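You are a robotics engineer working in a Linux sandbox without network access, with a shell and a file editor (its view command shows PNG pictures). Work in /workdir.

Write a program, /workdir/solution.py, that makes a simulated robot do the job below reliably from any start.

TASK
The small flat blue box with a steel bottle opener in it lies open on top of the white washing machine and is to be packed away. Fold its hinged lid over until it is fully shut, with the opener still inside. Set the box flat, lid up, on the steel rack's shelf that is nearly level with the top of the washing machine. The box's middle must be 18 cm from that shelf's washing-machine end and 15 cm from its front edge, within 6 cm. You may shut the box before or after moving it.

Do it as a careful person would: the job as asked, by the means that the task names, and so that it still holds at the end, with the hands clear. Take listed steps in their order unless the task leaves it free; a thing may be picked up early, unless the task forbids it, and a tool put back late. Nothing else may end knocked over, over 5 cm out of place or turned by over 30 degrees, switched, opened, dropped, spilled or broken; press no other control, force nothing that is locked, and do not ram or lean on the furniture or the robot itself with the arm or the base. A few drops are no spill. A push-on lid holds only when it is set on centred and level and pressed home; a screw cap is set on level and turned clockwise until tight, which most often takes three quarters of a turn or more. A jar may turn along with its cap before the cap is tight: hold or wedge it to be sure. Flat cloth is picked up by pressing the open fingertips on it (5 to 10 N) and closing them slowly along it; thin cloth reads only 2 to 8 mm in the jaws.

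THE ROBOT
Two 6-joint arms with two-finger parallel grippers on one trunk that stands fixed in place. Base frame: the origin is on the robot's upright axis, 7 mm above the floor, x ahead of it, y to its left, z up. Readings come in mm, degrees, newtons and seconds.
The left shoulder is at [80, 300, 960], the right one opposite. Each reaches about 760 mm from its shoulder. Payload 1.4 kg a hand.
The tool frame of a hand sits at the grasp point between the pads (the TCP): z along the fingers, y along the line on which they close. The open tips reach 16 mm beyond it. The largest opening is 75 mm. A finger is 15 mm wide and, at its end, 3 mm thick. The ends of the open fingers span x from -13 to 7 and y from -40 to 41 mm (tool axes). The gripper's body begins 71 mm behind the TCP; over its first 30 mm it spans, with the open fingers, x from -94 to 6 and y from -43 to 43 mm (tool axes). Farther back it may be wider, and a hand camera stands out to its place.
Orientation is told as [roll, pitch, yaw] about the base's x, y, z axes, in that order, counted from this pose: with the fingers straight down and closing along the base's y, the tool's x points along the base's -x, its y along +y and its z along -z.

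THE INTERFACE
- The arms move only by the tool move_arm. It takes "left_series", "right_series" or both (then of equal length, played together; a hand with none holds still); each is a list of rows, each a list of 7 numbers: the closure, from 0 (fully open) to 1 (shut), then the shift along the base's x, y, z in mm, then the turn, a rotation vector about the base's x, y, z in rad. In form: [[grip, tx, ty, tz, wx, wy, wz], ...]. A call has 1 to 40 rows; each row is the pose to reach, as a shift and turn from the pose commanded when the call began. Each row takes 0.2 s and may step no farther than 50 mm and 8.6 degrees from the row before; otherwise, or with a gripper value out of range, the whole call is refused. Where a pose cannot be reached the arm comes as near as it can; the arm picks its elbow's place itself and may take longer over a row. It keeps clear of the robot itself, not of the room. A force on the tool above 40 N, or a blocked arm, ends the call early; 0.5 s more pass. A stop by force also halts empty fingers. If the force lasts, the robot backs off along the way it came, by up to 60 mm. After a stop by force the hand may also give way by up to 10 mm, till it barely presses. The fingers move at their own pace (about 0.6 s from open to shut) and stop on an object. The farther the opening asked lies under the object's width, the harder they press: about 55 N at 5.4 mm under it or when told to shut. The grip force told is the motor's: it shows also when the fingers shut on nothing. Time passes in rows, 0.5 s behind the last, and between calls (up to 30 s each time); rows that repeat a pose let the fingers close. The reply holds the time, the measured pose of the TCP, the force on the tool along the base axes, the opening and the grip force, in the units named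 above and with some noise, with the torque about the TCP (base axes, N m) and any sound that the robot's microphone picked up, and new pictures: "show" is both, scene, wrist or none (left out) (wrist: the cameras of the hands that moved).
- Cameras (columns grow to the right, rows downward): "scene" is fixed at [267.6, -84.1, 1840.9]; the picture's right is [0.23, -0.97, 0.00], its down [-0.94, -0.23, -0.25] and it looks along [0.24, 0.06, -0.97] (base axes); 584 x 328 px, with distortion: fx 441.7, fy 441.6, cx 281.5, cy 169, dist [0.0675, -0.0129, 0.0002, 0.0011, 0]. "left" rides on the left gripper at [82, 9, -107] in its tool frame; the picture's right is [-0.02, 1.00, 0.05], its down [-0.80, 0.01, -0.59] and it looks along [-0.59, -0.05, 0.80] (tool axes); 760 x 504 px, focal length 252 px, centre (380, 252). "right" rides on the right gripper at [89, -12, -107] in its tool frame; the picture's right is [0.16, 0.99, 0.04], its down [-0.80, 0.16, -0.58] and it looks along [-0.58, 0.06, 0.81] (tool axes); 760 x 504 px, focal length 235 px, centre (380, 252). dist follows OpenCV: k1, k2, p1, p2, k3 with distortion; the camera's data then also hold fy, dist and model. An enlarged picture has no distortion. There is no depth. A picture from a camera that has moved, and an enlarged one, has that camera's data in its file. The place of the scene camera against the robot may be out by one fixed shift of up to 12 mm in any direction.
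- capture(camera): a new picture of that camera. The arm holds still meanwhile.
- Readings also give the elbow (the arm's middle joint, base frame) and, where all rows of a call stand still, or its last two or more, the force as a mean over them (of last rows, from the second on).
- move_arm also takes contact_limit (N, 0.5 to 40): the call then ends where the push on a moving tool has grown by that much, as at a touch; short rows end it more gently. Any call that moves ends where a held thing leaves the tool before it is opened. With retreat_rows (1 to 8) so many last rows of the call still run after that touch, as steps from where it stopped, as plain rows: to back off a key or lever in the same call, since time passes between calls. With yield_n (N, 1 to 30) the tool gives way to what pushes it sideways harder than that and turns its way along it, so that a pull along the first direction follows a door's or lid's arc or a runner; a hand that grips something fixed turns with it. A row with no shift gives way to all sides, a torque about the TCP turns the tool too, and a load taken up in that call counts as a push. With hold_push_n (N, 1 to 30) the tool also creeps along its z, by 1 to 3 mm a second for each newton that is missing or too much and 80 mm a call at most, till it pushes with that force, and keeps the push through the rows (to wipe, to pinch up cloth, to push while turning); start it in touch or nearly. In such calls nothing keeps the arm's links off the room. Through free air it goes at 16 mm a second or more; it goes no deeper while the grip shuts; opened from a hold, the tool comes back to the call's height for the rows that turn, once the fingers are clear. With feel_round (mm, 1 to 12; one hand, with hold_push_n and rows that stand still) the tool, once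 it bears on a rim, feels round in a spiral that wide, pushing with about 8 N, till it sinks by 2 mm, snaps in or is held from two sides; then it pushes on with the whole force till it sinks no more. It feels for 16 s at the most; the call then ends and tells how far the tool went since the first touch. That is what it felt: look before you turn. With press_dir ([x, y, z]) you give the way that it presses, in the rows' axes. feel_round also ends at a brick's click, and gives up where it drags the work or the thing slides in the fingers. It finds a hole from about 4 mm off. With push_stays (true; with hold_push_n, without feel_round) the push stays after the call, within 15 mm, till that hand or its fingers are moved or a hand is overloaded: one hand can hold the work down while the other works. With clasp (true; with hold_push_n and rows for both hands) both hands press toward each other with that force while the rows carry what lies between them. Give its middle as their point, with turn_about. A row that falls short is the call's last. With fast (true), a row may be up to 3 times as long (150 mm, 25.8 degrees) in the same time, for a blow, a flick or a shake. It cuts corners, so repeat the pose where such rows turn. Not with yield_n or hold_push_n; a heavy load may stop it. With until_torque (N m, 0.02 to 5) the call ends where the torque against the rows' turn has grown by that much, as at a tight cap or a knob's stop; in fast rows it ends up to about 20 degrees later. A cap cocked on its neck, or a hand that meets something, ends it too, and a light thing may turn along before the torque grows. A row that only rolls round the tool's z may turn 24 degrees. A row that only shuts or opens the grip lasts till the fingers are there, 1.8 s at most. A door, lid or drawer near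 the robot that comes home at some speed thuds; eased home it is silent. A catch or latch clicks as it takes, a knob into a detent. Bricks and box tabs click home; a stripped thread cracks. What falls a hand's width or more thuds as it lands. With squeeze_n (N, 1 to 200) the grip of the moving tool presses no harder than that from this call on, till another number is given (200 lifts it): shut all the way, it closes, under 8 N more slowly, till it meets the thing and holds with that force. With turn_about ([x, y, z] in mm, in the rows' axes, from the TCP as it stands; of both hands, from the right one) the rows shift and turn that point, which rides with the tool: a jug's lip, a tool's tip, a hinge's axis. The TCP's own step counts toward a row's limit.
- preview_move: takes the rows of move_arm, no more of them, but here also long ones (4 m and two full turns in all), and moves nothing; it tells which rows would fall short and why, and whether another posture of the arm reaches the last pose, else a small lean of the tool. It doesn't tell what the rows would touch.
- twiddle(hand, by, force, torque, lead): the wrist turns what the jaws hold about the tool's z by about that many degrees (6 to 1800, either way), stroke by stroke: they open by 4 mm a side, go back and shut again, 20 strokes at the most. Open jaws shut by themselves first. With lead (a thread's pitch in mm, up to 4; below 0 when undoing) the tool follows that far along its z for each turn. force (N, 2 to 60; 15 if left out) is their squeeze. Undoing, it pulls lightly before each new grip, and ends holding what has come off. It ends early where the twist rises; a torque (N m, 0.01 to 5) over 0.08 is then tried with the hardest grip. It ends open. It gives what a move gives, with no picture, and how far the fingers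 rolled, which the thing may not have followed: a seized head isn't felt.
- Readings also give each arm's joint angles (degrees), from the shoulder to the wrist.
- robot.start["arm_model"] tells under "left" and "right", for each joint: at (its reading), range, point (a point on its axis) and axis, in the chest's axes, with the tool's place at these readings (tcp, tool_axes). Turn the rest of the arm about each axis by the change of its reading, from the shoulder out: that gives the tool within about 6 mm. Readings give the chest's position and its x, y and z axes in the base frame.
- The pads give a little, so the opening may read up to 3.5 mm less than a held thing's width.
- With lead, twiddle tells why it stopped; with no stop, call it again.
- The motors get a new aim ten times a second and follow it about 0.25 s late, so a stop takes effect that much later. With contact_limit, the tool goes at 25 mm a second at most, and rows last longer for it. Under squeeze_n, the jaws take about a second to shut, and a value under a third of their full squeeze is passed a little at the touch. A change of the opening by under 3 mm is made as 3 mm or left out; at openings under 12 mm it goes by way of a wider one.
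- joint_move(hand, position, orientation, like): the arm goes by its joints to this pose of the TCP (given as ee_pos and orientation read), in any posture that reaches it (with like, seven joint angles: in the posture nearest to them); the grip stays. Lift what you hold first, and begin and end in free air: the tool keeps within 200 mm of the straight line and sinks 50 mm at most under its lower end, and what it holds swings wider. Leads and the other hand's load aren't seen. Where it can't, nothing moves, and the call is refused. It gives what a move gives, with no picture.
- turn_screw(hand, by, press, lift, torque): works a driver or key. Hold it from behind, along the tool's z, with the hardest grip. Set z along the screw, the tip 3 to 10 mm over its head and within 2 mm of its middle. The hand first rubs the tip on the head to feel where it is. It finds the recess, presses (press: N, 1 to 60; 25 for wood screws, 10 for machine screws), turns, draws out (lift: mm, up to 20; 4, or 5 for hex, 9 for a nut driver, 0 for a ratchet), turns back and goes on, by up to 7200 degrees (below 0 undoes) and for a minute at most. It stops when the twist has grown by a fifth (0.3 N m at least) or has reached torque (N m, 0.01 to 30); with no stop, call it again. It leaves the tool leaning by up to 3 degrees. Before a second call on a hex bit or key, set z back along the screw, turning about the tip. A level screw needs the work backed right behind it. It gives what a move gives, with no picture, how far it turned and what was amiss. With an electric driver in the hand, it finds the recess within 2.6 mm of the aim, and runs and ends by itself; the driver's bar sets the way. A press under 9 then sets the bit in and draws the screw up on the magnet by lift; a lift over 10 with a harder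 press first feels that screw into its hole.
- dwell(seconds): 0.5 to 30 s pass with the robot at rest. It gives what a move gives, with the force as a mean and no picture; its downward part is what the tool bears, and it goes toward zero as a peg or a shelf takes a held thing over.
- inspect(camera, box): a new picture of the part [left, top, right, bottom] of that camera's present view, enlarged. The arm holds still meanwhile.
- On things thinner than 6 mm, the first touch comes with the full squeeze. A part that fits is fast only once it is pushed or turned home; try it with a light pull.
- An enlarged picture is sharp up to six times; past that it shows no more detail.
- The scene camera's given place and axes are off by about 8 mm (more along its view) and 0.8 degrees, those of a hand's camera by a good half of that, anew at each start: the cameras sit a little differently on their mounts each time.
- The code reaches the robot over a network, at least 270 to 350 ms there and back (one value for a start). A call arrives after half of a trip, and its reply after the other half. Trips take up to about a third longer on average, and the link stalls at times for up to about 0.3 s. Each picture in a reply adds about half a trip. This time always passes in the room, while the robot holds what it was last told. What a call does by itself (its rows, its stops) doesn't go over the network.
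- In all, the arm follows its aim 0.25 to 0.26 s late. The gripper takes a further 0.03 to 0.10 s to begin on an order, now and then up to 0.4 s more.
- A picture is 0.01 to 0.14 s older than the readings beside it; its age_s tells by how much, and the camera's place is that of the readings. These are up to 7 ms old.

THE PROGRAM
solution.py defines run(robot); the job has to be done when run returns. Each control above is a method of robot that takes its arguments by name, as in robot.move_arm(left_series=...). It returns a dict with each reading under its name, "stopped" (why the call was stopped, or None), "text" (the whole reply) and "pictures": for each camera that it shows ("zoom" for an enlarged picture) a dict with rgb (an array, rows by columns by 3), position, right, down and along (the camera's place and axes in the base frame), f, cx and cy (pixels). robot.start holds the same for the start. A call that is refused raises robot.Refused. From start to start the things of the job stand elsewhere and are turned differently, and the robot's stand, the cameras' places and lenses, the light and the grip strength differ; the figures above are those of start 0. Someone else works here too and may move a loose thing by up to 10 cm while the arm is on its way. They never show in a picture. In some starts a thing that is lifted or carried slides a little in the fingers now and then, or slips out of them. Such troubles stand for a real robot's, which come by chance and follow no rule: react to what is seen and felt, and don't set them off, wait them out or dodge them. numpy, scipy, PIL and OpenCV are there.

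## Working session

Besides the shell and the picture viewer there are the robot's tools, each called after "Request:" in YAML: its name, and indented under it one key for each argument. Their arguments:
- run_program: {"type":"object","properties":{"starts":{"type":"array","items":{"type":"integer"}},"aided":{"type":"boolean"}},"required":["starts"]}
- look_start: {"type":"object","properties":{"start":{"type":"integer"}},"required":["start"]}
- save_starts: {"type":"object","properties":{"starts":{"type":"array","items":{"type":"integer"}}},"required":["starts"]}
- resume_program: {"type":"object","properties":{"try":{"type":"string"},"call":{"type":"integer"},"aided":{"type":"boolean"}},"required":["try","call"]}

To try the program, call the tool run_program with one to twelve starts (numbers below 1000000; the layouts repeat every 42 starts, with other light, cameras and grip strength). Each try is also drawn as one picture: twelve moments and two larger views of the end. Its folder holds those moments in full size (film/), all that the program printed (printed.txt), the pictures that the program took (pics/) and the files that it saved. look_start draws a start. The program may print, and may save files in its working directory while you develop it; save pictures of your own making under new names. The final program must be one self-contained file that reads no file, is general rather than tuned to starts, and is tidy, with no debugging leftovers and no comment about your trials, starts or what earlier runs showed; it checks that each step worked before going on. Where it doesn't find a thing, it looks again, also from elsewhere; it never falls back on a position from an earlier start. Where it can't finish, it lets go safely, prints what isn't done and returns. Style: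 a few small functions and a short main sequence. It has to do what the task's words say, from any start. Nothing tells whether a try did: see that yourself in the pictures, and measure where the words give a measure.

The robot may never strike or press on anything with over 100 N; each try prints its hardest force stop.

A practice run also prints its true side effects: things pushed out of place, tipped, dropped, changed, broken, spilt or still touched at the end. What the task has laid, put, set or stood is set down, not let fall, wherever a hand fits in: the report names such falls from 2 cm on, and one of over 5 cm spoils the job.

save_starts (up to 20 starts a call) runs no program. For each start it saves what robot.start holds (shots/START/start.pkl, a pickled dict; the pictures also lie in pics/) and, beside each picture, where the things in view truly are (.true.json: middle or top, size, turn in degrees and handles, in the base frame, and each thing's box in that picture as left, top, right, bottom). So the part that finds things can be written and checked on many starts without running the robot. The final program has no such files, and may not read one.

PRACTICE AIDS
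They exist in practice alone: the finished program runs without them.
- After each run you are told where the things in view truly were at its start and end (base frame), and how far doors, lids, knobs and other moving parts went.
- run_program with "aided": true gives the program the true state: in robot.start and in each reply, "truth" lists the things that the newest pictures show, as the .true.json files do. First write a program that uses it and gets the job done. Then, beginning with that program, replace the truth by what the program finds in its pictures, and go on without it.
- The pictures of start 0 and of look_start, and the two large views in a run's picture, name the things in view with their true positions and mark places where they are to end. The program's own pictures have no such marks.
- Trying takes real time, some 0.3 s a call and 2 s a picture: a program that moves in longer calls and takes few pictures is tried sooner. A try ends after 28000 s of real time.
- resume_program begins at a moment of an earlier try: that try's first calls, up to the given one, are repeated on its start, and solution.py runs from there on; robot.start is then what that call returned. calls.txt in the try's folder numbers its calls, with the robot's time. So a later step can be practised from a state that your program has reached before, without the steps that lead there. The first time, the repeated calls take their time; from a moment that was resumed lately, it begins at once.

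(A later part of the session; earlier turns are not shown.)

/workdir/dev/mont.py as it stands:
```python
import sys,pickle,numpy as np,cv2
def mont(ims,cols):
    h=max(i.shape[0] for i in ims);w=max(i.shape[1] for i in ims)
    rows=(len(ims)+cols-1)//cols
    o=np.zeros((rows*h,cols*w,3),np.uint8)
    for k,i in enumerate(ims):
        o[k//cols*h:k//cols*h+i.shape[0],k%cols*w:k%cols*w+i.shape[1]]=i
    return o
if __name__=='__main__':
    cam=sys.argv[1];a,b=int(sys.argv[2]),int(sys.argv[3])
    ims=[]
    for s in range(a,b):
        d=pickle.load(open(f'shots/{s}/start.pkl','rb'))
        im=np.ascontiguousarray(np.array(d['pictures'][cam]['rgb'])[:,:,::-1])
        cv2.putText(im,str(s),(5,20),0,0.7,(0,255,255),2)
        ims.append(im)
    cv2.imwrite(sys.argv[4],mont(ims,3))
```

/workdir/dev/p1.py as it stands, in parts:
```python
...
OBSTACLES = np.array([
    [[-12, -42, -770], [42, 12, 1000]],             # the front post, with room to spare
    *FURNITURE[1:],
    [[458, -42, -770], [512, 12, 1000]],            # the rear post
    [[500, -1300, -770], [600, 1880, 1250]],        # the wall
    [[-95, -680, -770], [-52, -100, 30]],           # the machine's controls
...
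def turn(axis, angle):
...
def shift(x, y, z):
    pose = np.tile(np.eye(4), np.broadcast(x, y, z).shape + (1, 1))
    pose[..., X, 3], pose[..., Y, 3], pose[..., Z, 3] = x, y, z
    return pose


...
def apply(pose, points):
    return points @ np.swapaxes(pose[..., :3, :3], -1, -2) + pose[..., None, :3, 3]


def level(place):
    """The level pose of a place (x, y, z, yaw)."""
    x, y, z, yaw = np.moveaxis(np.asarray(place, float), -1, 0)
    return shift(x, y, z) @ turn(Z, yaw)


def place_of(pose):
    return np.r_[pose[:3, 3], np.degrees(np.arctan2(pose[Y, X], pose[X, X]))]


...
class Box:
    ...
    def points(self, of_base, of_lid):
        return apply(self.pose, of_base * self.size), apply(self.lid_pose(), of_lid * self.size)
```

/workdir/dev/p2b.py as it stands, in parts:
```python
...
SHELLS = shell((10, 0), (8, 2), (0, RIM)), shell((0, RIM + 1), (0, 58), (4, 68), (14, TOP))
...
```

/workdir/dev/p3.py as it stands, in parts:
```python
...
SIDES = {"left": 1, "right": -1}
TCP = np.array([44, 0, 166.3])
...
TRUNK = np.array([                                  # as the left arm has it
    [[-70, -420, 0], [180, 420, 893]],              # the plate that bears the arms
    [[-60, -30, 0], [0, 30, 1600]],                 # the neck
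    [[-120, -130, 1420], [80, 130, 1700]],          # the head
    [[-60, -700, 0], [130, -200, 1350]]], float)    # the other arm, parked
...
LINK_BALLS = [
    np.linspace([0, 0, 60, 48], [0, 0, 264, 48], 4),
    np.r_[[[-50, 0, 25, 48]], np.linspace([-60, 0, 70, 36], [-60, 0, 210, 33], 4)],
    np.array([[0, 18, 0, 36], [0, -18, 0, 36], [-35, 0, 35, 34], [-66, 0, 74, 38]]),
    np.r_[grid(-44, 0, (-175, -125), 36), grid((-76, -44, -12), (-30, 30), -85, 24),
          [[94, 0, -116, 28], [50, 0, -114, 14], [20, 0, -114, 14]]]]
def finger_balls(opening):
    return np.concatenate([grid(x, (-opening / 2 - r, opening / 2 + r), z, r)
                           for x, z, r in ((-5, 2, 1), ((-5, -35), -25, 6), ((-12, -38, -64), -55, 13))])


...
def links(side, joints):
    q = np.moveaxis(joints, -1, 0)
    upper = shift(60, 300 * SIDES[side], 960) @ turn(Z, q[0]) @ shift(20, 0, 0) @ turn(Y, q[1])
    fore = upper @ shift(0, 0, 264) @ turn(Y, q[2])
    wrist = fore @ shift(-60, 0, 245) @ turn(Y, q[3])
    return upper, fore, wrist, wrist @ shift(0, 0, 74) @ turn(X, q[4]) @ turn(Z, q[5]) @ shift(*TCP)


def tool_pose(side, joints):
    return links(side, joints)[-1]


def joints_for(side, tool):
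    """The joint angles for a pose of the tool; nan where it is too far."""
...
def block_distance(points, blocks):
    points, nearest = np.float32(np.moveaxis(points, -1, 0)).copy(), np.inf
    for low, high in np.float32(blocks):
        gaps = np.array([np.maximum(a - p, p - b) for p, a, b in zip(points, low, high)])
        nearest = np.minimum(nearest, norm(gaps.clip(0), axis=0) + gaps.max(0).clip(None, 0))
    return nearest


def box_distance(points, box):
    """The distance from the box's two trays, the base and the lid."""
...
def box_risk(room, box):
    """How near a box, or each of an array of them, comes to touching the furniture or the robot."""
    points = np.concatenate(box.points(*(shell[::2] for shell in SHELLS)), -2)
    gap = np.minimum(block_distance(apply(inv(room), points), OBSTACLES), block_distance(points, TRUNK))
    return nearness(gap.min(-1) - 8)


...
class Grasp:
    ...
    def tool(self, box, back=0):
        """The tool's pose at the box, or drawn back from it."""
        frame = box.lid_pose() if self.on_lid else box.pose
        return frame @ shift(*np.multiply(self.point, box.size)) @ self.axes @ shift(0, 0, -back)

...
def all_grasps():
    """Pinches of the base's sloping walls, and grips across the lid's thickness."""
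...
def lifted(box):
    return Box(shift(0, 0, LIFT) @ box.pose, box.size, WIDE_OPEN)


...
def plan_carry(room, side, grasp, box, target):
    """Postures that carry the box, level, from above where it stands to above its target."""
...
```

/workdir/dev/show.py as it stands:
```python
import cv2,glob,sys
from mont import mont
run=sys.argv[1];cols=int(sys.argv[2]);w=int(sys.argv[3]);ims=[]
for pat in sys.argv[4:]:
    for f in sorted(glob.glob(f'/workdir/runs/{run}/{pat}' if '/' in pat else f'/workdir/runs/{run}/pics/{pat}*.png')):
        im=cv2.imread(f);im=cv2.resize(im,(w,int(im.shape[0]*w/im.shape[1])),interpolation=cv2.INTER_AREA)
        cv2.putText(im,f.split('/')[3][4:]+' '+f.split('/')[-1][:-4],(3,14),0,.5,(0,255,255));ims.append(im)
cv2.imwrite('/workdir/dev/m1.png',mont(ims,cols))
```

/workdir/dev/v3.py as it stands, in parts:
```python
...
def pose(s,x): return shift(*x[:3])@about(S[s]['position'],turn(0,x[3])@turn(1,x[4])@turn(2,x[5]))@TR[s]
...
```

View /workdir/dev/m1.png

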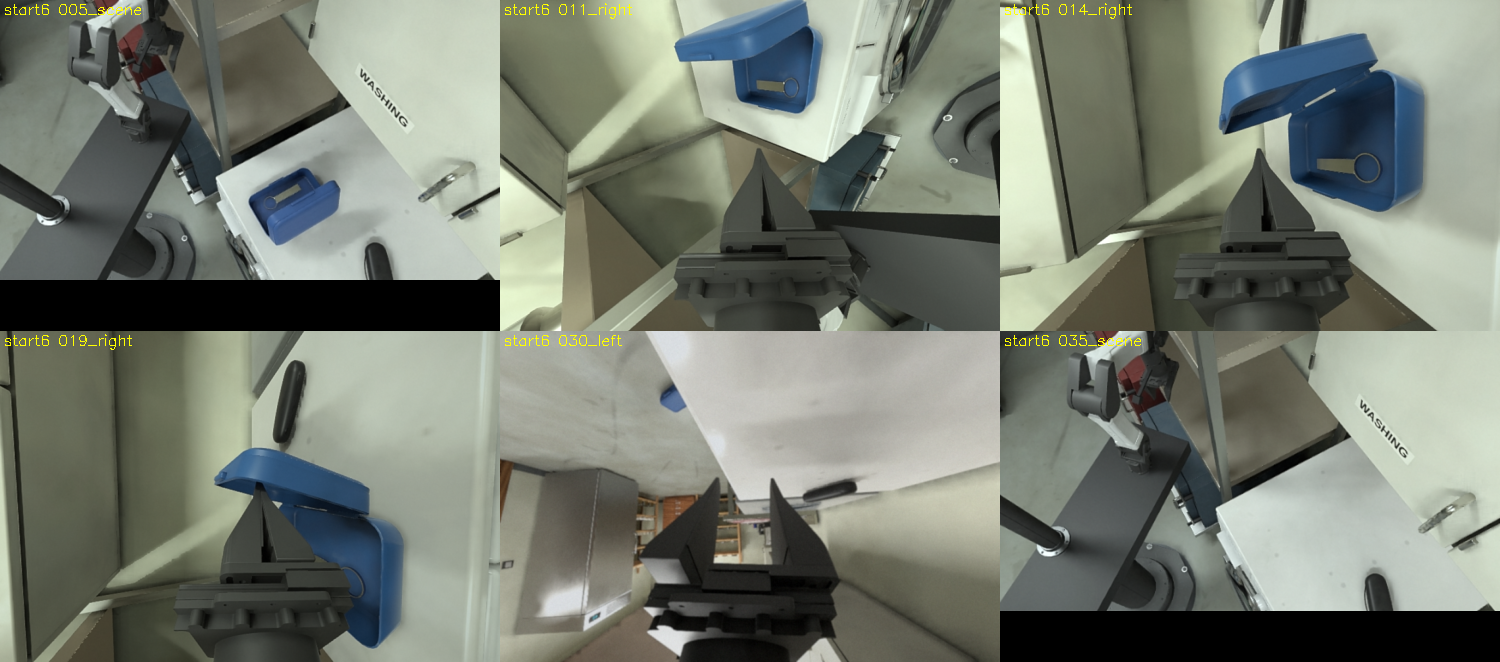

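```bash
cd /workdir/dev; ls ../runs/015_start4/film ../runs/015_start3/film | tr '\n' ' '; ls ../runs/015_start4/pics/*.png | head -16 | xargs -n1 basename | tr '\n' ' ';  ls ../runs/015_start0/pics/*.png | head -13 | xargs -n1 basename | tr '\n' ' '; echo; grep -v '^  ' ../runs/015_start3/log.txt | head -50 | cut -c1-190
```

```text
../runs/015_start3/film: 00_0s.png 01_69s.png 02_109s.png 03_194s.png 04_321s.png 05_436s.png 06_670s.png 07_803s.png 08_930s.png 09_1057s.png 10_1184s.png 11_1313s.png  ../runs/015_start4/film: 00_0s.png 01_101s.png 02_171s.png 03_352s.png 04_622s.png 05_908s.png 06_1074s.png 07_1405s.png 08_1739s.png 09_1965s.png 10_2071s.png 11_2388s.png 000_left.png 000_right.png 000_scene.png 005_scene.png 006_zoom.png 011_left.png 020_right.png 025_right.png 028_right.png 031_right.png 036_scene.png 039_right.png 049_right.png 054_right.png 058_scene.png 059_zoom.png 000_left.png 000_right.png 000_scene.png 005_scene.png 006_zoom.png 011_left.png 018_right.png 023_right.png 026_right.png 029_right.png 034_scene.png 035_zoom.png 040_left.png 
room [549.4  86.7 780.4  -3.4] box (array([ 183.2, -237.2,   70.2,  156.2]), 'ERR [ 4.2  3.1 -2.   0.8] size 0.5 lid 1.0 tilt 0')
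4 scene [ 182.6 -237.2   70.4  156.1] size 1.076 lid 76 match 0.54 stray 0.00 rot [-0.  -0.1 -0. ] sh [ 1.2 -0.2  0.7] ERR [ 3.6  3.1 -1.8  0.6] size 1.3 lid 1.1 tilt 0
7 afar [ 182.7 -237.2   70.6  156.9] size 1.075 lid 77 match 0.50 stray 0.00 rot [-0.  -0.1 -0. ] sh [1.2 0.2 0.9] ERR [ 3.6  3.  -1.6  1.4] size 1.1 lid 1.8 tilt 0
11 afar [ 187.2 -237.6   73.   155.6] size 1.079 lid 74 match 0.58 stray 0.00 rot [ 0.   0.1 -0. ] sh [-3.8  0.1 -0.9] ERR [8.1 2.4 0.8 0.2] size 1.5 lid -0.9 tilt 0
LEG left lid [ 77 -15  57] 2.39 [150. 165.   0. 135.] q [-43.1  61.2  54.7 -26.  -15.3 -15.8]
SETBACK the box is not in view
20 scene [ 182.9 -237.5   70.4  156. ] size 1.077 lid 76 match 0.55 stray 0.00 rot [-0.  -0.1  0. ] sh [ 0.9 -0.1  0.7] ERR [ 3.8  2.8 -1.8  0.6] size 1.3 lid 1.1 tilt 0
23 afar [ 183.3 -238.2   70.4  156.9] size 1.076 lid 77 match 0.53 stray 0.00 rot [ 0.  -0.1 -0. ] sh [0.6 1.  1. ] ERR [ 4.2  2.  -1.9  1.4] size 1.2 lid 1.7 tilt 0
27 afar [ 187.  -237.2   73.   155.9] size 1.079 lid 74 match 0.59 stray 0.00 rot [ 0.   0.1 -0. ] sh [-3.7 -0.6 -0.8] ERR [7.9 2.8 0.8 0.5] size 1.5 lid -0.9 tilt 0
LEG left lid [ 77 -15  57] 2.39 [150. 165.   0. 135.] q [-43.3  61.3  54.6 -25.9 -15.8 -15.8]
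SETBACK the box is not in view
37 scene [ 182.9 -237.2   70.4  156.1] size 1.076 lid 76 match 0.52 stray 0.00 rot [-0.  -0.1 -0. ] sh [ 1.  -0.1  0.7] ERR [ 3.9  3.  -1.8  0.7] size 1.2 lid 1.2 tilt 0
40 afar [ 182.8 -236.7   70.3  157. ] size 1.076 lid 77 match 0.49 stray 0.00 rot [-0.  -0.1 -0. ] sh [ 1.1 -0.4  1.1] ERR [ 3.8  3.6 -1.9  1.6] size 1.2 lid 1.9 tilt 0
44 afar [ 186.8 -236.6   73.   156. ] size 1.079 lid 74 match 0.57 stray 0.00 rot [ 0.   0.1 -0. ] sh [-3.5 -1.1 -0.8] ERR [7.8 3.5 0.7 0.6] size 1.5 lid -0.8 tilt 0
LEG left lid [ 77 -15  57] 2.39 [150. 165.   0. 135.] q [-43.3  61.2  54.7 -26.  -15.9 -15.7]
SETBACK the box is not in view
54 scene [ 182.8 -237.3   70.4  156.2] size 1.076 lid 76 match 0.52 stray 0.00 rot [-0.  -0.1 -0. ] sh [ 1.  -0.1  0.7] ERR [ 3.7  2.9 -1.8  0.8] size 1.3 lid 1.2 tilt 0
57 afar [ 183.2 -237.9   70.3  156.9] size 1.076 lid 77 match 0.54 stray 0.00 rot [ 0.  -0.1 -0. ] sh [0.6 0.6 1.1] ERR [ 4.1  2.4 -1.9  1.5] size 1.2 lid 1.7 tilt 0
61 afar [ 186.8 -236.7   73.   156. ] size 1.079 lid 74 match 0.59 stray 0.00 rot [ 0.   0.1 -0. ] sh [-3.5 -1.  -0.8] ERR [7.8 3.3 0.8 0.6] size 1.5 lid -1.0 tilt 0
LEG left lid [ 77 -15  57] 2.39 [150. 165.   0. 135.] q [-43.3  61.2  54.8 -26.  -15.8 -15.9]
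SETBACK the left arm stopped short (stopped in row 27 (left hand): the force on the tool passed its limit at 40 N (the readings are from after the stop); the commanded pose is now the measur
69 scene [ 182.9 -237.3   70.4  156.1] size 1.076 lid 76 match 0.54 stray 0.00 rot [-0. -0. -0.] sh [ 0.9 -0.1  0.7] ERR [ 3.9  3.  -1.8  0.7] size 1.2 lid 1.2 tilt 0
72 afar [ 183.  -237.6   70.4  156.9] size 1.075 lid 77 match 0.52 stray 0.00 rot [ 0.  -0.1 -0. ] sh [0.8 0.5 1. ] ERR [ 4.   2.7 -1.8  1.5] size 1.1 lid 1.8 tilt 0
76 afar [ 186.7 -237.    73.   155.9] size 1.079 lid 74 match 0.59 stray 0.00 rot [ 0.   0.1 -0. ] sh [-3.4 -0.7 -0.8] ERR [7.6 3.  0.8 0.5] size 1.5 lid -1.1 tilt 0
LEG left lid [ 77 -15  57] 2.39 [150. 165.   0. 135.] q [-43.2  61.2  54.8 -26.  -15.7 -16. ]
SETBACK the box is not in view
85 scene [ 183.1 -237.4   70.4  156.2] size 1.076 lid 76 match 0.53 stray 0.00 rot [ 0. -0. -0.] sh [0.7 0.  0.6] ERR [ 4.1  2.8 -1.8  0.7] size 1.3 lid 1.1 tilt 0
88 afar [ 183.1 -238.1   70.2  156.9] size 1.076 lid 77 match 0.53 stray 0.00 rot [ 0.  -0.1 -0. ] sh [0.8 0.9 1.1] ERR [ 4.1  2.2 -2.   1.5] size 1.2 lid 1.6 tilt 0
92 afar [ 186.8 -236.8   73.1  156.1] size 1.079 lid 74 match 0.58 stray 0.00 rot [ 0.   0.1 -0. ] sh [-3.5 -1.  -0.9] ERR [7.8 3.2 0.8 0.7] size 1.5 lid -0.9 tilt 0
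LEG left lid [ 77 -15  57] 2.39 [150. 165.   0. 135.] q [-43.3  61.3  54.5 -25.9 -16.  -15.8]
SETBACK the box is not in view
101 scene [ 182.9 -237.4   70.4  156.1] size 1.076 lid 76 match 0.55 stray 0.00 rot [-0.  -0.1  0. ] sh [ 0.9 -0.1  0.7] ERR [ 3.9  2.8 -1.8  0.7] size 1.3 lid 1.1 tilt 0
104 afar [ 183.  -238.1   70.3  156.8] size 1.076 lid 77 match 0.53 stray 0.00 rot [ 0.  -0.1 -0. ] sh [0.9 0.8 1.1] ERR [ 3.9  2.2 -1.9  1.4] size 1.2 lid 1.6 tilt 0
108 afar [ 186.6 -236.8   73.   156. ] size 1.079 lid 74 match 0.59 stray 0.00 rot [ 0.   0.1 -0. ] sh [-3.3 -1.1 -0.8] ERR [7.5 3.3 0.8 0.6] size 1.5 lid -0.9 tilt 0
LEG left lid [ 77 -15  57] 2.39 [150. 165.   0. 135.] q [-43.3  61.2  54.8 -26.  -15.9 -15.8]
114 close [ 186.4 -238.8   74.   153.1] size 1.079 lid 74 match 0.82 stray 0.00 rot [-4.9 -0.7 -3.7] sh [ -2.9 -21.5  14.2] ERR [ 7.3  1.2  1.8 -2.3] size 1.5 lid -1.0 tilt 0
118 close [ 182.1 -240.8   75.   150.4] size 1.079 lid 76 match 0.71 stray 0.00 rot [-4.5 -0.9 -3.6] sh [ -5.5 -18.8  14.5] ERR [ 2.8 -0.5  2.7 -5. ] size 1.5 lid 0.7 tilt 0
misread [ 0.7 -2.   4.3 -5.6  4.2 -2.9]
125 gripped ERR [-2.2 -7.5  2.7 -4. ] size 1.5 lid -1.5 tilt 0 
129 lifted ERR [ -4.2 -11.5   3.7  -6. ] size 1.5 lid 0.0 tilt 1 [-0.3  0.1  3.4]
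132 over ERR [184.  184.5 -87.2  35.6] size 1.5 lid 99.7 tilt 90 [-81.4 -73.2 -18.5]
134 down ERR [ 185.   173.5 -110.2   36.6] size 1.5 lid 99.9 tilt 90 [-81.9 -62.2 -10. ]
SETBACK the box is not in view
144 scene [-95.1 -43.   69.9 166.7] size 1.010 lid 105 match 0.44 stray 0.00 rot [-0. -0.  0.] sh [ 0.1 -0.3 -0.1] ERR [ 114.9 -128.5  801.7 -179.7] size -5.4 lid 101.3 tilt 78
147 afar [-143.3   63.1   -3.7  166.7] size 1.077 lid 113 match 0.52 stray 0.00 rot [-0.4  0.2  0.1] sh [ -5.8 -13.   -2.1] ERR [  73.1  -19.8  728.  -179.7] size 1.3 lid 109.6 tilt 78
149 afar [-76.5  51.3  -3.9 166.7] size 1.086 lid 114 match 0.42 stray 0.00 rot [-0.4  0.1  0. ] sh [ -4.2 -13.4  -2.3] ERR [ 139.1  -35.5  727.9 -179.7] size 2.2 lid 110.9 tilt 78
SETBACK the box is not to be found
159 scene [-118.  -116.9   69.9  -19. ] size 1.004 lid 105 match 0.38 stray 0.00 rot [ 0. -0. -0.] sh [ 0.3  0.1 -0.1] ERR [  87.7 -201.   801.7   -5.4] size -5.9 lid 101.4 tilt 78
162 afar [-142.9   62.7   -3.7  166.6] size 1.075 lid 113 match 0.52 stray 0.00 rot [-0.4  0.2  0. ] sh [ -5.7 -12.8  -2.1] ERR [  73.5  -20.2  728.1 -179.8] size 1.2 lid 109.6 tilt 78
164 afar [-139.2   16.2   -3.  -103.5] size 0.978 lid 102 match 0.43 stray 0.01 rot [-0.4 -0.  -0.1] sh [  0.8 -11.4  -2.7] ERR [ 74.4 -66.9 728.7 -89.9] size -8.6 lid 99.1 tilt 78
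```

```bash
cd /workdir/dev
grep -E '^  (6[2-6]|12[6-9]|13[0-3]) ' ../runs/015_start3/log.txt | cut -c1-170; ls ../runs/015_start3/pics/*.png | xargs -n1 basename | tr '\n' ' ' | cut -c1-900; python show.py 015_start4 3 500 031_right 036_scene 039_right 049_right 054_right 058_scene
```

```text
  62 t321 r n27 lag [ 2.6 -2.1  0.1] dq [ 0.1  0.7 -0.7 -0.   0.1 -0.3] F [ 4. -1.  2.] w 0.0   
  63 t327 r n27 lag [ 0.1 -2.7  0.7] dq [ 0.3  0.3 -0.4 -0.2  0.2 -0.1] F [ 0. -1. -0.] w 0.0   
  64 t336 l n36 lag [1.8 1.1 4.2] dq [ 0.1 -0.4 -0.2  0.1  0.1  0.1] F [-1.  1.  2.] w 75.1   
  65 t342 l n36 lag [ -79.   125.4 -117. ] dq [  2.6 -14.4  20.7  31.1  -1.6   4.8] F [ 1. -2.  0.] w 75.1  stopped in row 27 (left hand): the force on the tool passed it
  66 t349 l n29 lag [ 3.1 -8.  -3.4] dq [-0.9 -0.8  2.3 -3.   0.3 -1.7] F [ 1. -1. -3.] w 75.1   ['stops so far: 1, the hardest at 40 N']
  126 t608 l n31 lag [  4.2  -4.6 -49.9] dq [ 0.6  3.6 -1.6  4.4  1.8 -3.3] F [-6.  8. -5.] w 27.5   ['stops so far: 1, the hardest at 40 N']
  127 t609 l n1 lag [  6.9  -8.4 -69.2] dq [ 0.7  5.4 -2.5  5.4  2.3 -3.7] F [ 9. -9. -4.] w 27.5   ['stops so far: 1, the hardest at 40 N']
  128 t610 l n1 lag [  8.   -9.9 -65.3] dq [ 0.8  5.1 -2.3  5.3  2.7 -3.9] F [ 12. -12.  -3.] w 27.5   ['stops so far: 1, the hardest at 40 N']
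  130 t618 l n34 lag [-30.9 -56.1 -21.8] dq [-3.1  3.6 -0.9 -0.2 10.2 -7.8] F [ -4. -10.  -2.] w 27.5   ['stops so far: 1, the hardest at 40 N']
  131 t626 l n34 lag [-86.4 -74.7 -37.6] dq [-5.2  2.8  1.4  1.5 24.5 -9.5] F [-19.  -7.   1.] w 29.6   ['stops so far: 1, the hardest at 40 N']
  133 t629 l n11 lag [-79.4 -61.6  -2.8] dq [ -3.5   0.8  -0.3  -3.   26.1 -11. ] F [-16.   0.  10.] w 29.9   ['stops so far: 1, the hardest at 40 N']
000_left.png 000_right.png 000_scene.png 005_scene.png 006_zoom.png 011_right.png 014_right.png 017_right.png 026_left.png 031_scene.png 032_zoom.png 036_right.png 039_right.png 042_right.png 051_left.png 055_scene.png 056_zoom.png 060_right.png 062_right.png 065_right.png 073_left.png 077_scene.png 078_zoom.png 081_right.png 084_right.png 086_right.png 095_scene.png 096_zoom.png 099_right.png 102_right.png 104_right.png 110_left.png 114_scene.png 115_zoom.png 118_right.png 120_right.png 123_right.png 129_left.png 132_scene.png 133_zoom.png 136_right.png 138_right.png 141_right.png 148_left.png 152_left.png 159_scene.png 163_left.png 166_left.png 168_left.png 175_left.png 179_scene.png 180_zoom.png 183_left.png 185_left.png 190_right.png 192_right.png 195_scene.png 196_zoom.png 199_left.png 201_left.png 206_right.png 208_right.png 211_scene.png 212_zoom.png 215_left.png 217_left.png 222_
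```

View /workdir/dev/m1.png

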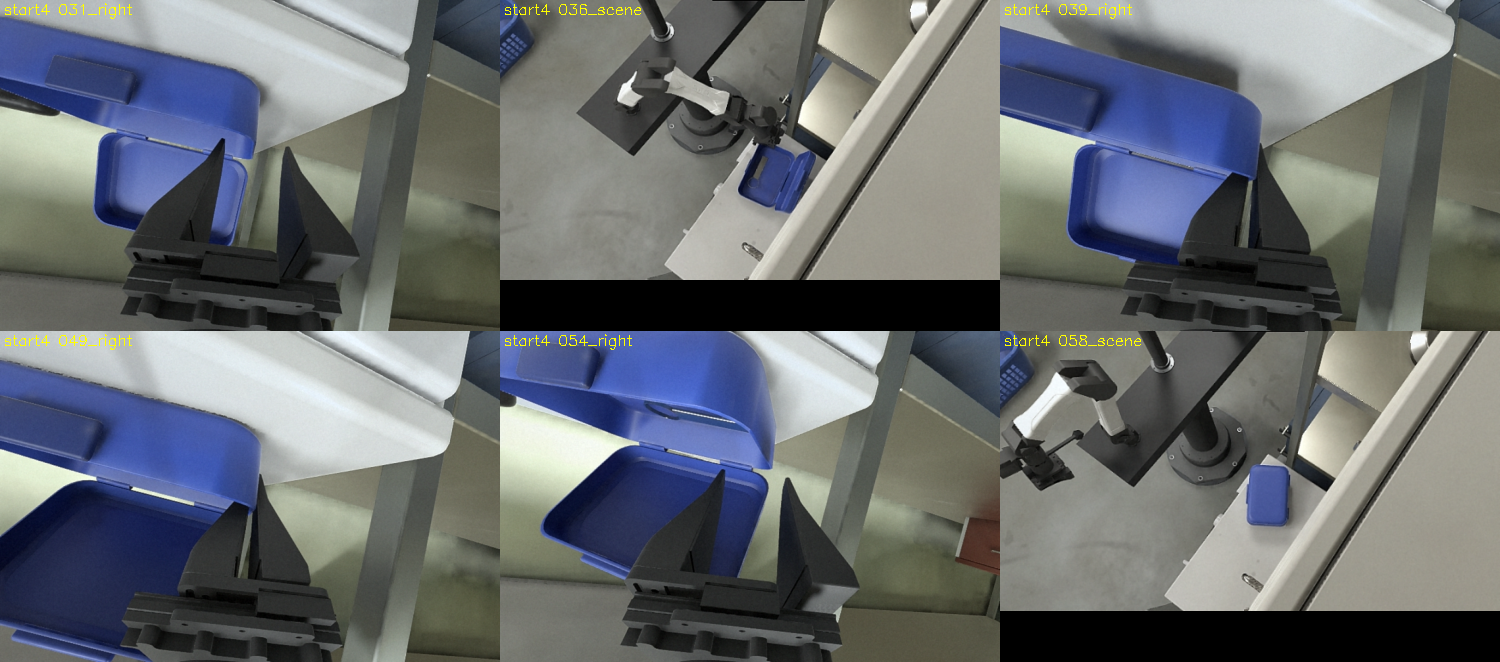

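```bash
cd /workdir/dev; cat > show.py <<'EOF'
# show.py COLS WIDTH RUN:pattern ...   (RUN may be left out after the first)
import cv2,glob,sys
from mont import mont
cols=int(sys.argv[1]);w=int(sys.argv[2]);ims=[]
for pat in sys.argv[3:]:
    if ':' in pat: run,pat=pat.split(':')
    for f in sorted(glob.glob(f'/workdir/runs/{run}/{pat}' if '/' in pat else f'/workdir/runs/{run}/pics/{pat}*.png')):
        im=cv2.imread(f);im=cv2.resize(im,(w,int(im.shape[0]*w/im.shape[1])),interpolation=cv2.INTER_AREA)
        cv2.putText(im,f.split('/')[3][4:]+' '+f.split('/')[-1][:-4],(3,14),0,.5,(0,255,255));ims.append(im)
cv2.imwrite('/workdir/dev/m1.png',mont(ims,cols))
EOF
python show.py 3 500 015_start0:026 029 015_start3:026 152 163 166
```

```text
(no output)
```

View /workdir/dev/m1.png

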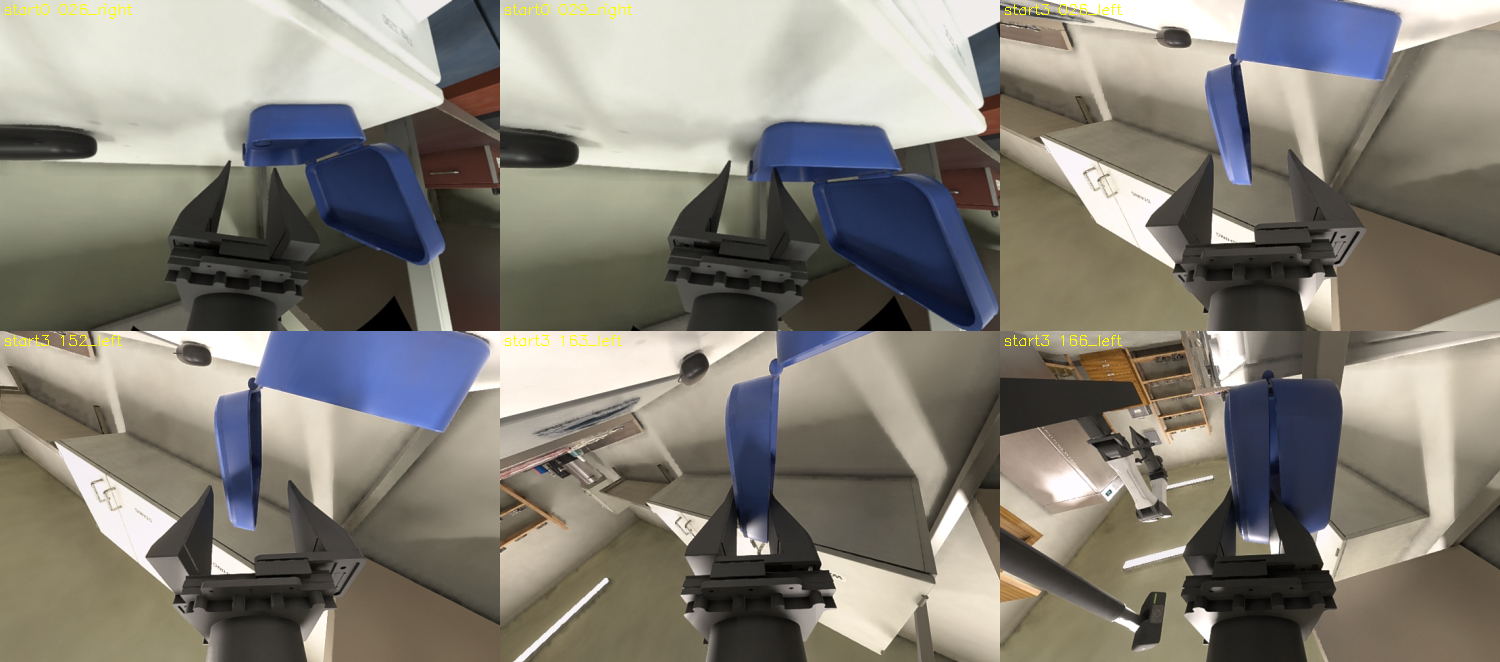

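```bash
cd /workdir/dev; cat t_plan.py | head -20; cat > t_rep.py <<'EOF'
exec(open('p1.py').read()+open('p2.py').read()+open('p2b.py').read()+open('p3.py').read())
import geo
np.set_printoptions(suppress=True,linewidth=200,precision=1)
def true_room(s):
    o,a=geo.room(s);return shift(*o)@turn(Z,np.degrees(a))@shift(53,377,4.5)
def gaps(room,side,q,box):
    fr=links(side,q);balls=LINK_BALLS+[finger_balls(20)]
    c=np.concatenate([apply(fr[min(i,3)],b[:,:3]) for i,b in enumerate(balls)]);r=np.concatenate(balls)[:,3]
    G=np.array([block_distance(apply(inv(room),c),[o])-r for o in OBSTACLES]+[block_distance(c*[1,SIDES[side],1],[t])-r for t in TRUNK])
    p=np.concatenate(box.points(*SHELLS));B=np.array([block_distance(apply(inv(room),p),[o]).min() for o in OBSTACLES]+[block_distance(p,[t]).min() for t in TRUNK])
    i,j=np.unravel_index(G.argmin(),G.shape)
    w=(fr[-1]@shift(*-TCP))[:2,3]-[60,300*SIDES[side]]
    return f"arm {G.min():.0f} obs{i} ball{j} box {B.min():.0f} obs{B.argmin()} wrist r {norm(w):.0f} boxarm {(box_distance(c[:13],box)-r[:13]).min():.0f}"
for s,room,place,size,side,q0,tg in ((3,[549.4,86.7,780.4,-3.4],[182.1,-240.8,75,150.4],1.079,'left',[-43.3,61.2,54.8,-26,-15.9,-15.8],[150,165,0,135]),(4,[543.7,39.2,772.5,2.3],[52.4,-247.8,69.5,-78.5],1.015,'right',[25.1,32.3,98.1,5.6,12.7,2.9],[70,115,0,-30])):
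    room=level(room);print(s,place_of(true_room(s))-place_of(room))
    box=Box(room@level(place),size,75 if s==3 else 105)
    g=min(all_grasps(),key=lambda g:np.nan_to_num(norm(joints_for(side,g.tool(box))-q0),nan=999))
    path=plan_carry(room,side,g,box,Box(room@level(tg),size,105))
    held=inv(g.tool(lifted(box)))@lifted(box).pose
    for q in path[::3]:
        b=Box(tool_pose(side,q)@held,size,105)
        print(q.round(),place_of(inv(room)@b.pose).round(),gaps(true_room(s),side,q,b))
EOF
python t_rep.py
```

```text
import os;os.environ['OMP_NUM_THREADS']=os.environ['OPENBLAS_NUM_THREADS']='1'
exec(compile(''.join(open(f).read() for f in ('p1.py','p2.py','p2b.py','p3.py')),'sol','exec'))
import geo,time,sys
from multiprocessing import Pool
np.set_printoptions(suppress=True,linewidth=200,precision=2)
def true_room(s):
    o,a=geo.room(s);return shift(*o)@turn(Z,np.degrees(a))@shift(53,377,4.5)
def true_box(s):
    T=geo.truth(s);b=T['lunch box'];k=b['size'][0]/204
    return Box(level([*b['centre'][:2],b['centre'][2]-21*k,b['yaw']]),k,T['lunch box lid']['now'])
3 [ 0.  -1.7  3.2 -1.1]
[-49.  61.  48. -18. -16.  15.] [ 182. -241.  115.  150.] arm 48 obs10 ball0 box 42 obs2 wrist r 576 boxarm 119
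[-52.  53.  62. -25. -24.  15.] [ 142. -222.  119.  155.] arm 55 obs10 ball0 box 46 obs2 wrist r 552 boxarm 119
[-56.  47.  72. -29. -33.  15.] [  99. -202.  120.  161.] arm 60 obs10 ball0 box 47 obs2 wrist r 531 boxarm 119
[-60.  43.  80. -32. -42.  15.] [  56. -183.  120.  166.] arm 63 obs10 ball0 box 47 obs2 wrist r 512 boxarm 119
[-62.  37.  90. -37. -48.  15.] [  21. -155.  120.  169.] arm 67 obs10 ball0 box 35 obs0 wrist r 485 boxarm 119
[-60.  28. 103. -42. -46.  15.] [   8. -113.  120.  169.] arm 72 obs10 ball0 box -7 obs0 wrist r 442 boxarm 119
[-57.  20. 116. -46. -41.  15.] [  8. -68. 119. 167.] arm 75 obs10 ball0 box -6 obs0 wrist r 398 boxarm 119
[-50.  13. 126. -49. -32.  15.] [ 16. -23. 116. 165.] arm 77 obs10 ball0 box 25 obs0 wrist r 359 boxarm 119
[-42.   8. 135. -53. -21.  15.] [ 27.  20. 110. 162.] arm 68 obs0 ball25 box 2 obs0 wrist r 326 boxarm 119
[-33.   5. 141. -57.  -7.  15.] [ 41.  52.  98. 157.] arm 60 obs0 ball25 box -4 obs0 wrist r 304 boxarm 119
[-22.   8. 142. -60.  10.  15.] [ 65.  81.  85. 152.] arm 45 obs0 ball25 box -5 obs0 wrist r 304 boxarm 119
[-10.  14. 139. -63.  26.  15.] [ 96. 113.  71. 147.] arm 50 obs0 ball24 box 2 obs0 wrist r 324 boxarm 119
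[ -1.  22. 132. -64.  41.  15.] [126. 140.  56. 141.] arm 74 obs10 ball0 box 19 obs0 wrist r 355 boxarm 119
[  7.  31. 122. -64.  55.  15.] [150. 165.  40. 135.] arm 68 obs1 ball21 box 37 obs1 wrist r 394 boxarm 119
4 [-7.  -0.7 -0.1 -0.5]
[24. 31. 90. 15. 12.  2.] [  52. -248.  109.  -78.] arm 46 obs0 ball16 box 40 obs2 wrist r 448 boxarm 140
[ 24.  19. 106.  10.   7.  -3.] [  14. -249.  117.  -71.] arm 68 obs0 ball16 box 48 obs2 wrist r 394 boxarm 139
[ 24.   9. 118.   8.   1.  -9.] [ -23. -245.  122.  -62.] arm 78 obs10 ball0 box 52 obs2 wrist r 344 boxarm 139
[ 23.  -2. 128.   9.  -7. -17.] [ -59. -241.  125.  -52.] arm 79 obs10 ball0 box 44 obs0 wrist r 296 boxarm 140
[ 24.  -8. 133.  11. -13. -23.] [ -84. -216.  128.  -43.] arm 78 obs10 ball0 box 42 obs0 wrist r 270 boxarm 141
[ 28.  -7. 132.  12. -14. -25.] [ -87. -185.  129.  -37.] arm 79 obs10 ball0 box 25 obs0 wrist r 274 boxarm 141
[ 31.  -2. 127.  11. -14. -24.] [ -75. -153.  129.  -35.] arm 79 obs10 ball0 box 3 obs0 wrist r 297 boxarm 141
[ 34.   6. 120.  11. -13. -23.] [ -53. -118.  127.  -33.] arm 79 obs10 ball0 box -10 obs0 wrist r 332 boxarm 141
[ 36.  16. 108.  12. -13. -23.] [-19. -75. 122. -31.] arm 66 obs0 ball15 box -13 obs0 wrist r 382 boxarm 141
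[ 39.  24.  99.  13. -12. -22.] [ -4. -31. 116. -29.] arm 50 obs0 ball15 box 11 obs0 wrist r 417 boxarm 141
[ 42.  34.  86.  15. -12. -21.] [ 17.  17. 104. -27.] arm 32 obs0 ball15 box 4 obs0 wrist r 461 boxarm 141
[ 44.  49.  67.  20.  -9. -19.] [ 44.  70.  82. -28.] arm 27 obs0 ball19 box -0 obs0 wrist r 517 boxarm 140
[ 46.  59.  52.  24.  -7. -17.] [ 58.  99.  62. -30.] arm 42 obs0 ball19 box 19 obs0 wrist r 549 boxarm 140
[ 46.  68.  39.  27.  -6. -16.] [ 70. 115.  40. -30.] arm 41 obs10 ball0 box 40 obs0 wrist r 569 boxarm 140
```

```bash
cd /workdir/dev; cat >> t_rep.py <<'EOF'
    B=Box(tool_pose(side,path)@held,size,105)
    print(box_risk(room,B).round(2)); print([round(float(box_risk(room,Box(p,size,105))),2) for p in B.pose[::3]])
EOF
python t_rep.py | grep -v wrist
```

```text
3 [ 0.  -1.7  3.2 -1.1]
[0. 0. 0. 0. 0. 0. 0. 0. 0. 0. 0. 0. 0. 0. 0. 0. 0. 0. 0. 0. 0. 0. 0. 0. 0. 0. 0. 0. 0. 0. 0. 0. 0. 0. 0. 0. 0. 0. 0. 0.]
[0.01, 0.01, 0.01, 0.01, 0.01, 0.01, 0.01, 0.01, 0.01, 0.01, 0.01, 0.01, 0.0, 0.02]
4 [-7.  -0.7 -0.1 -0.5]
[0. 0. 0. 0. 0. 0. 0. 0. 0. 0. 0. 0. 0. 0. 0. 0. 0. 0. 0. 0. 0. 0. 0. 0. 0. 0. 0. 0. 0. 0. 0. 0. 0. 0. 0. 0. 0. 0. 0. 0.]
[0.02, 0.01, 0.0, 0.01, 0.01, 0.0, 0.0, 0.02, 0.01, 0.01, 0.04, 0.01, 0.0, 0.02]
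```

```bash
cd /workdir/dev; cat > t_rep2.py <<'EOF'
from t_plan import *
room=level([426.2,-66.8,779.1,-4.8])
for pl in ([183.6,-225.8,73.8,-139.6],[182.6,-227.7,76,-138.4]):
  box=Box(room@level(pl),1.087,75);side='right';q0=[-22.1,18.2,96.6,10.6,-45.2,-43]
  g=min(all_grasps(),key=lambda g:np.nan_to_num(norm(joints_for(side,g.tool(box))-q0),nan=999))
  for k in (1.086,1.087):
    tg=Box(room@level([150,165,0,150]),k,105)
    print(joints_for(side,g.tool(lifted(box))),joints_for(side,g.tool(lifted(tg))),joints_for(side,g.tool(tg)))
EOF
python t_rep2.py; cat t_plan2.py
```

```text
[-29.05  55.58  24.11  64.99 -59.98 -34.23] [54.36 42.38 62.83 58.08 64.77 88.11] [54.36 43.45 70.13 49.71 64.77 88.11]
[-29.05  55.58  24.11  64.99 -59.98 -34.23] [54.37 42.35 62.84 58.11 64.77 88.12] [54.37 43.42 70.15 49.73 64.77 88.12]
[-29.18    nan    nan    nan -60.73 -36.45] [54.36 42.38 62.83 58.08 64.77 88.11] [54.36 43.45 70.13 49.71 64.77 88.11]
[-29.18    nan    nan    nan -60.73 -36.45] [54.37 42.35 62.84 58.11 64.77 88.12] [54.37 43.42 70.15 49.73 64.77 88.12]
exec(open('t_plan.py').read())
def gname(g): return ('lid' if g.on_lid else 'wall')+str([int(v) for v in g.point[:2]]).replace(' ','')
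def route(room,side,a,b,op,box):
    f=lambda q:arm_risk(room,side,q,op,box)
    try: return f'{f(find_route(a,b,f,[30,35,40,40,30,40])).max():.1f}'
    except Setback: return 'NOROUTE'
def one(s):
    t=time.time();room,box=true_room(s),true_box(s);T=Transfers(room,box.size)
    park=lambda side:PARKED*[SIDES[side],1,1,1,1,1]
    out=f'{s} park '+' '.join(route(room,sd,joints_of(sd,geo.start(s)),park(sd),75,box) for sd in SIDES)
    box=replace(box,lid=105)
    for k in range(4):
        legs=T.next_legs(box)
        for i,l in enumerate(legs[:8]):
            try: path=plan_carry(room,l.side,l.grasp,box,l.target);break
            except Setback: pass
        else: out+=' NO CARRY';break
        held=inv(l.grasp.tool(box))@box.pose;B=replace(box,pose=tool_pose(l.side,path)@held);P=(inv(room)@B.pose)[:,:3,3]
        p=place_of(inv(room)@l.target.pose)
        out+=f' | #{i} {l.cost:.1f} {l.side[0]} {gname(l.grasp)} in {route(room,l.side,park(l.side),joints_for(l.side,l.grasp.tool(box,STANDOFF)),l.grasp.opening,box)} a{arm_risk(room,l.side,path,20).max():.1f} b{box_risk(room,B).max():.1f} x{P[:,0].min():.0f} z{P[:,2].max():.0f} {str(p.round().astype(int).tolist()).replace(" ","")}'
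        box=l.target
        if norm(p[:3]-GOAL)<25 and shutting_risk(room,box)<1: out+=f' shut {shutting_risk(room,box):.1f}';break
    return out+f' ({time.time()-t:.0f}s)'
if __name__=='__main__':
    for o in Pool(2).imap(one,map(int,sys.argv[1:]) if sys.argv[1:] else range(42)): print(o,flush=True)
```

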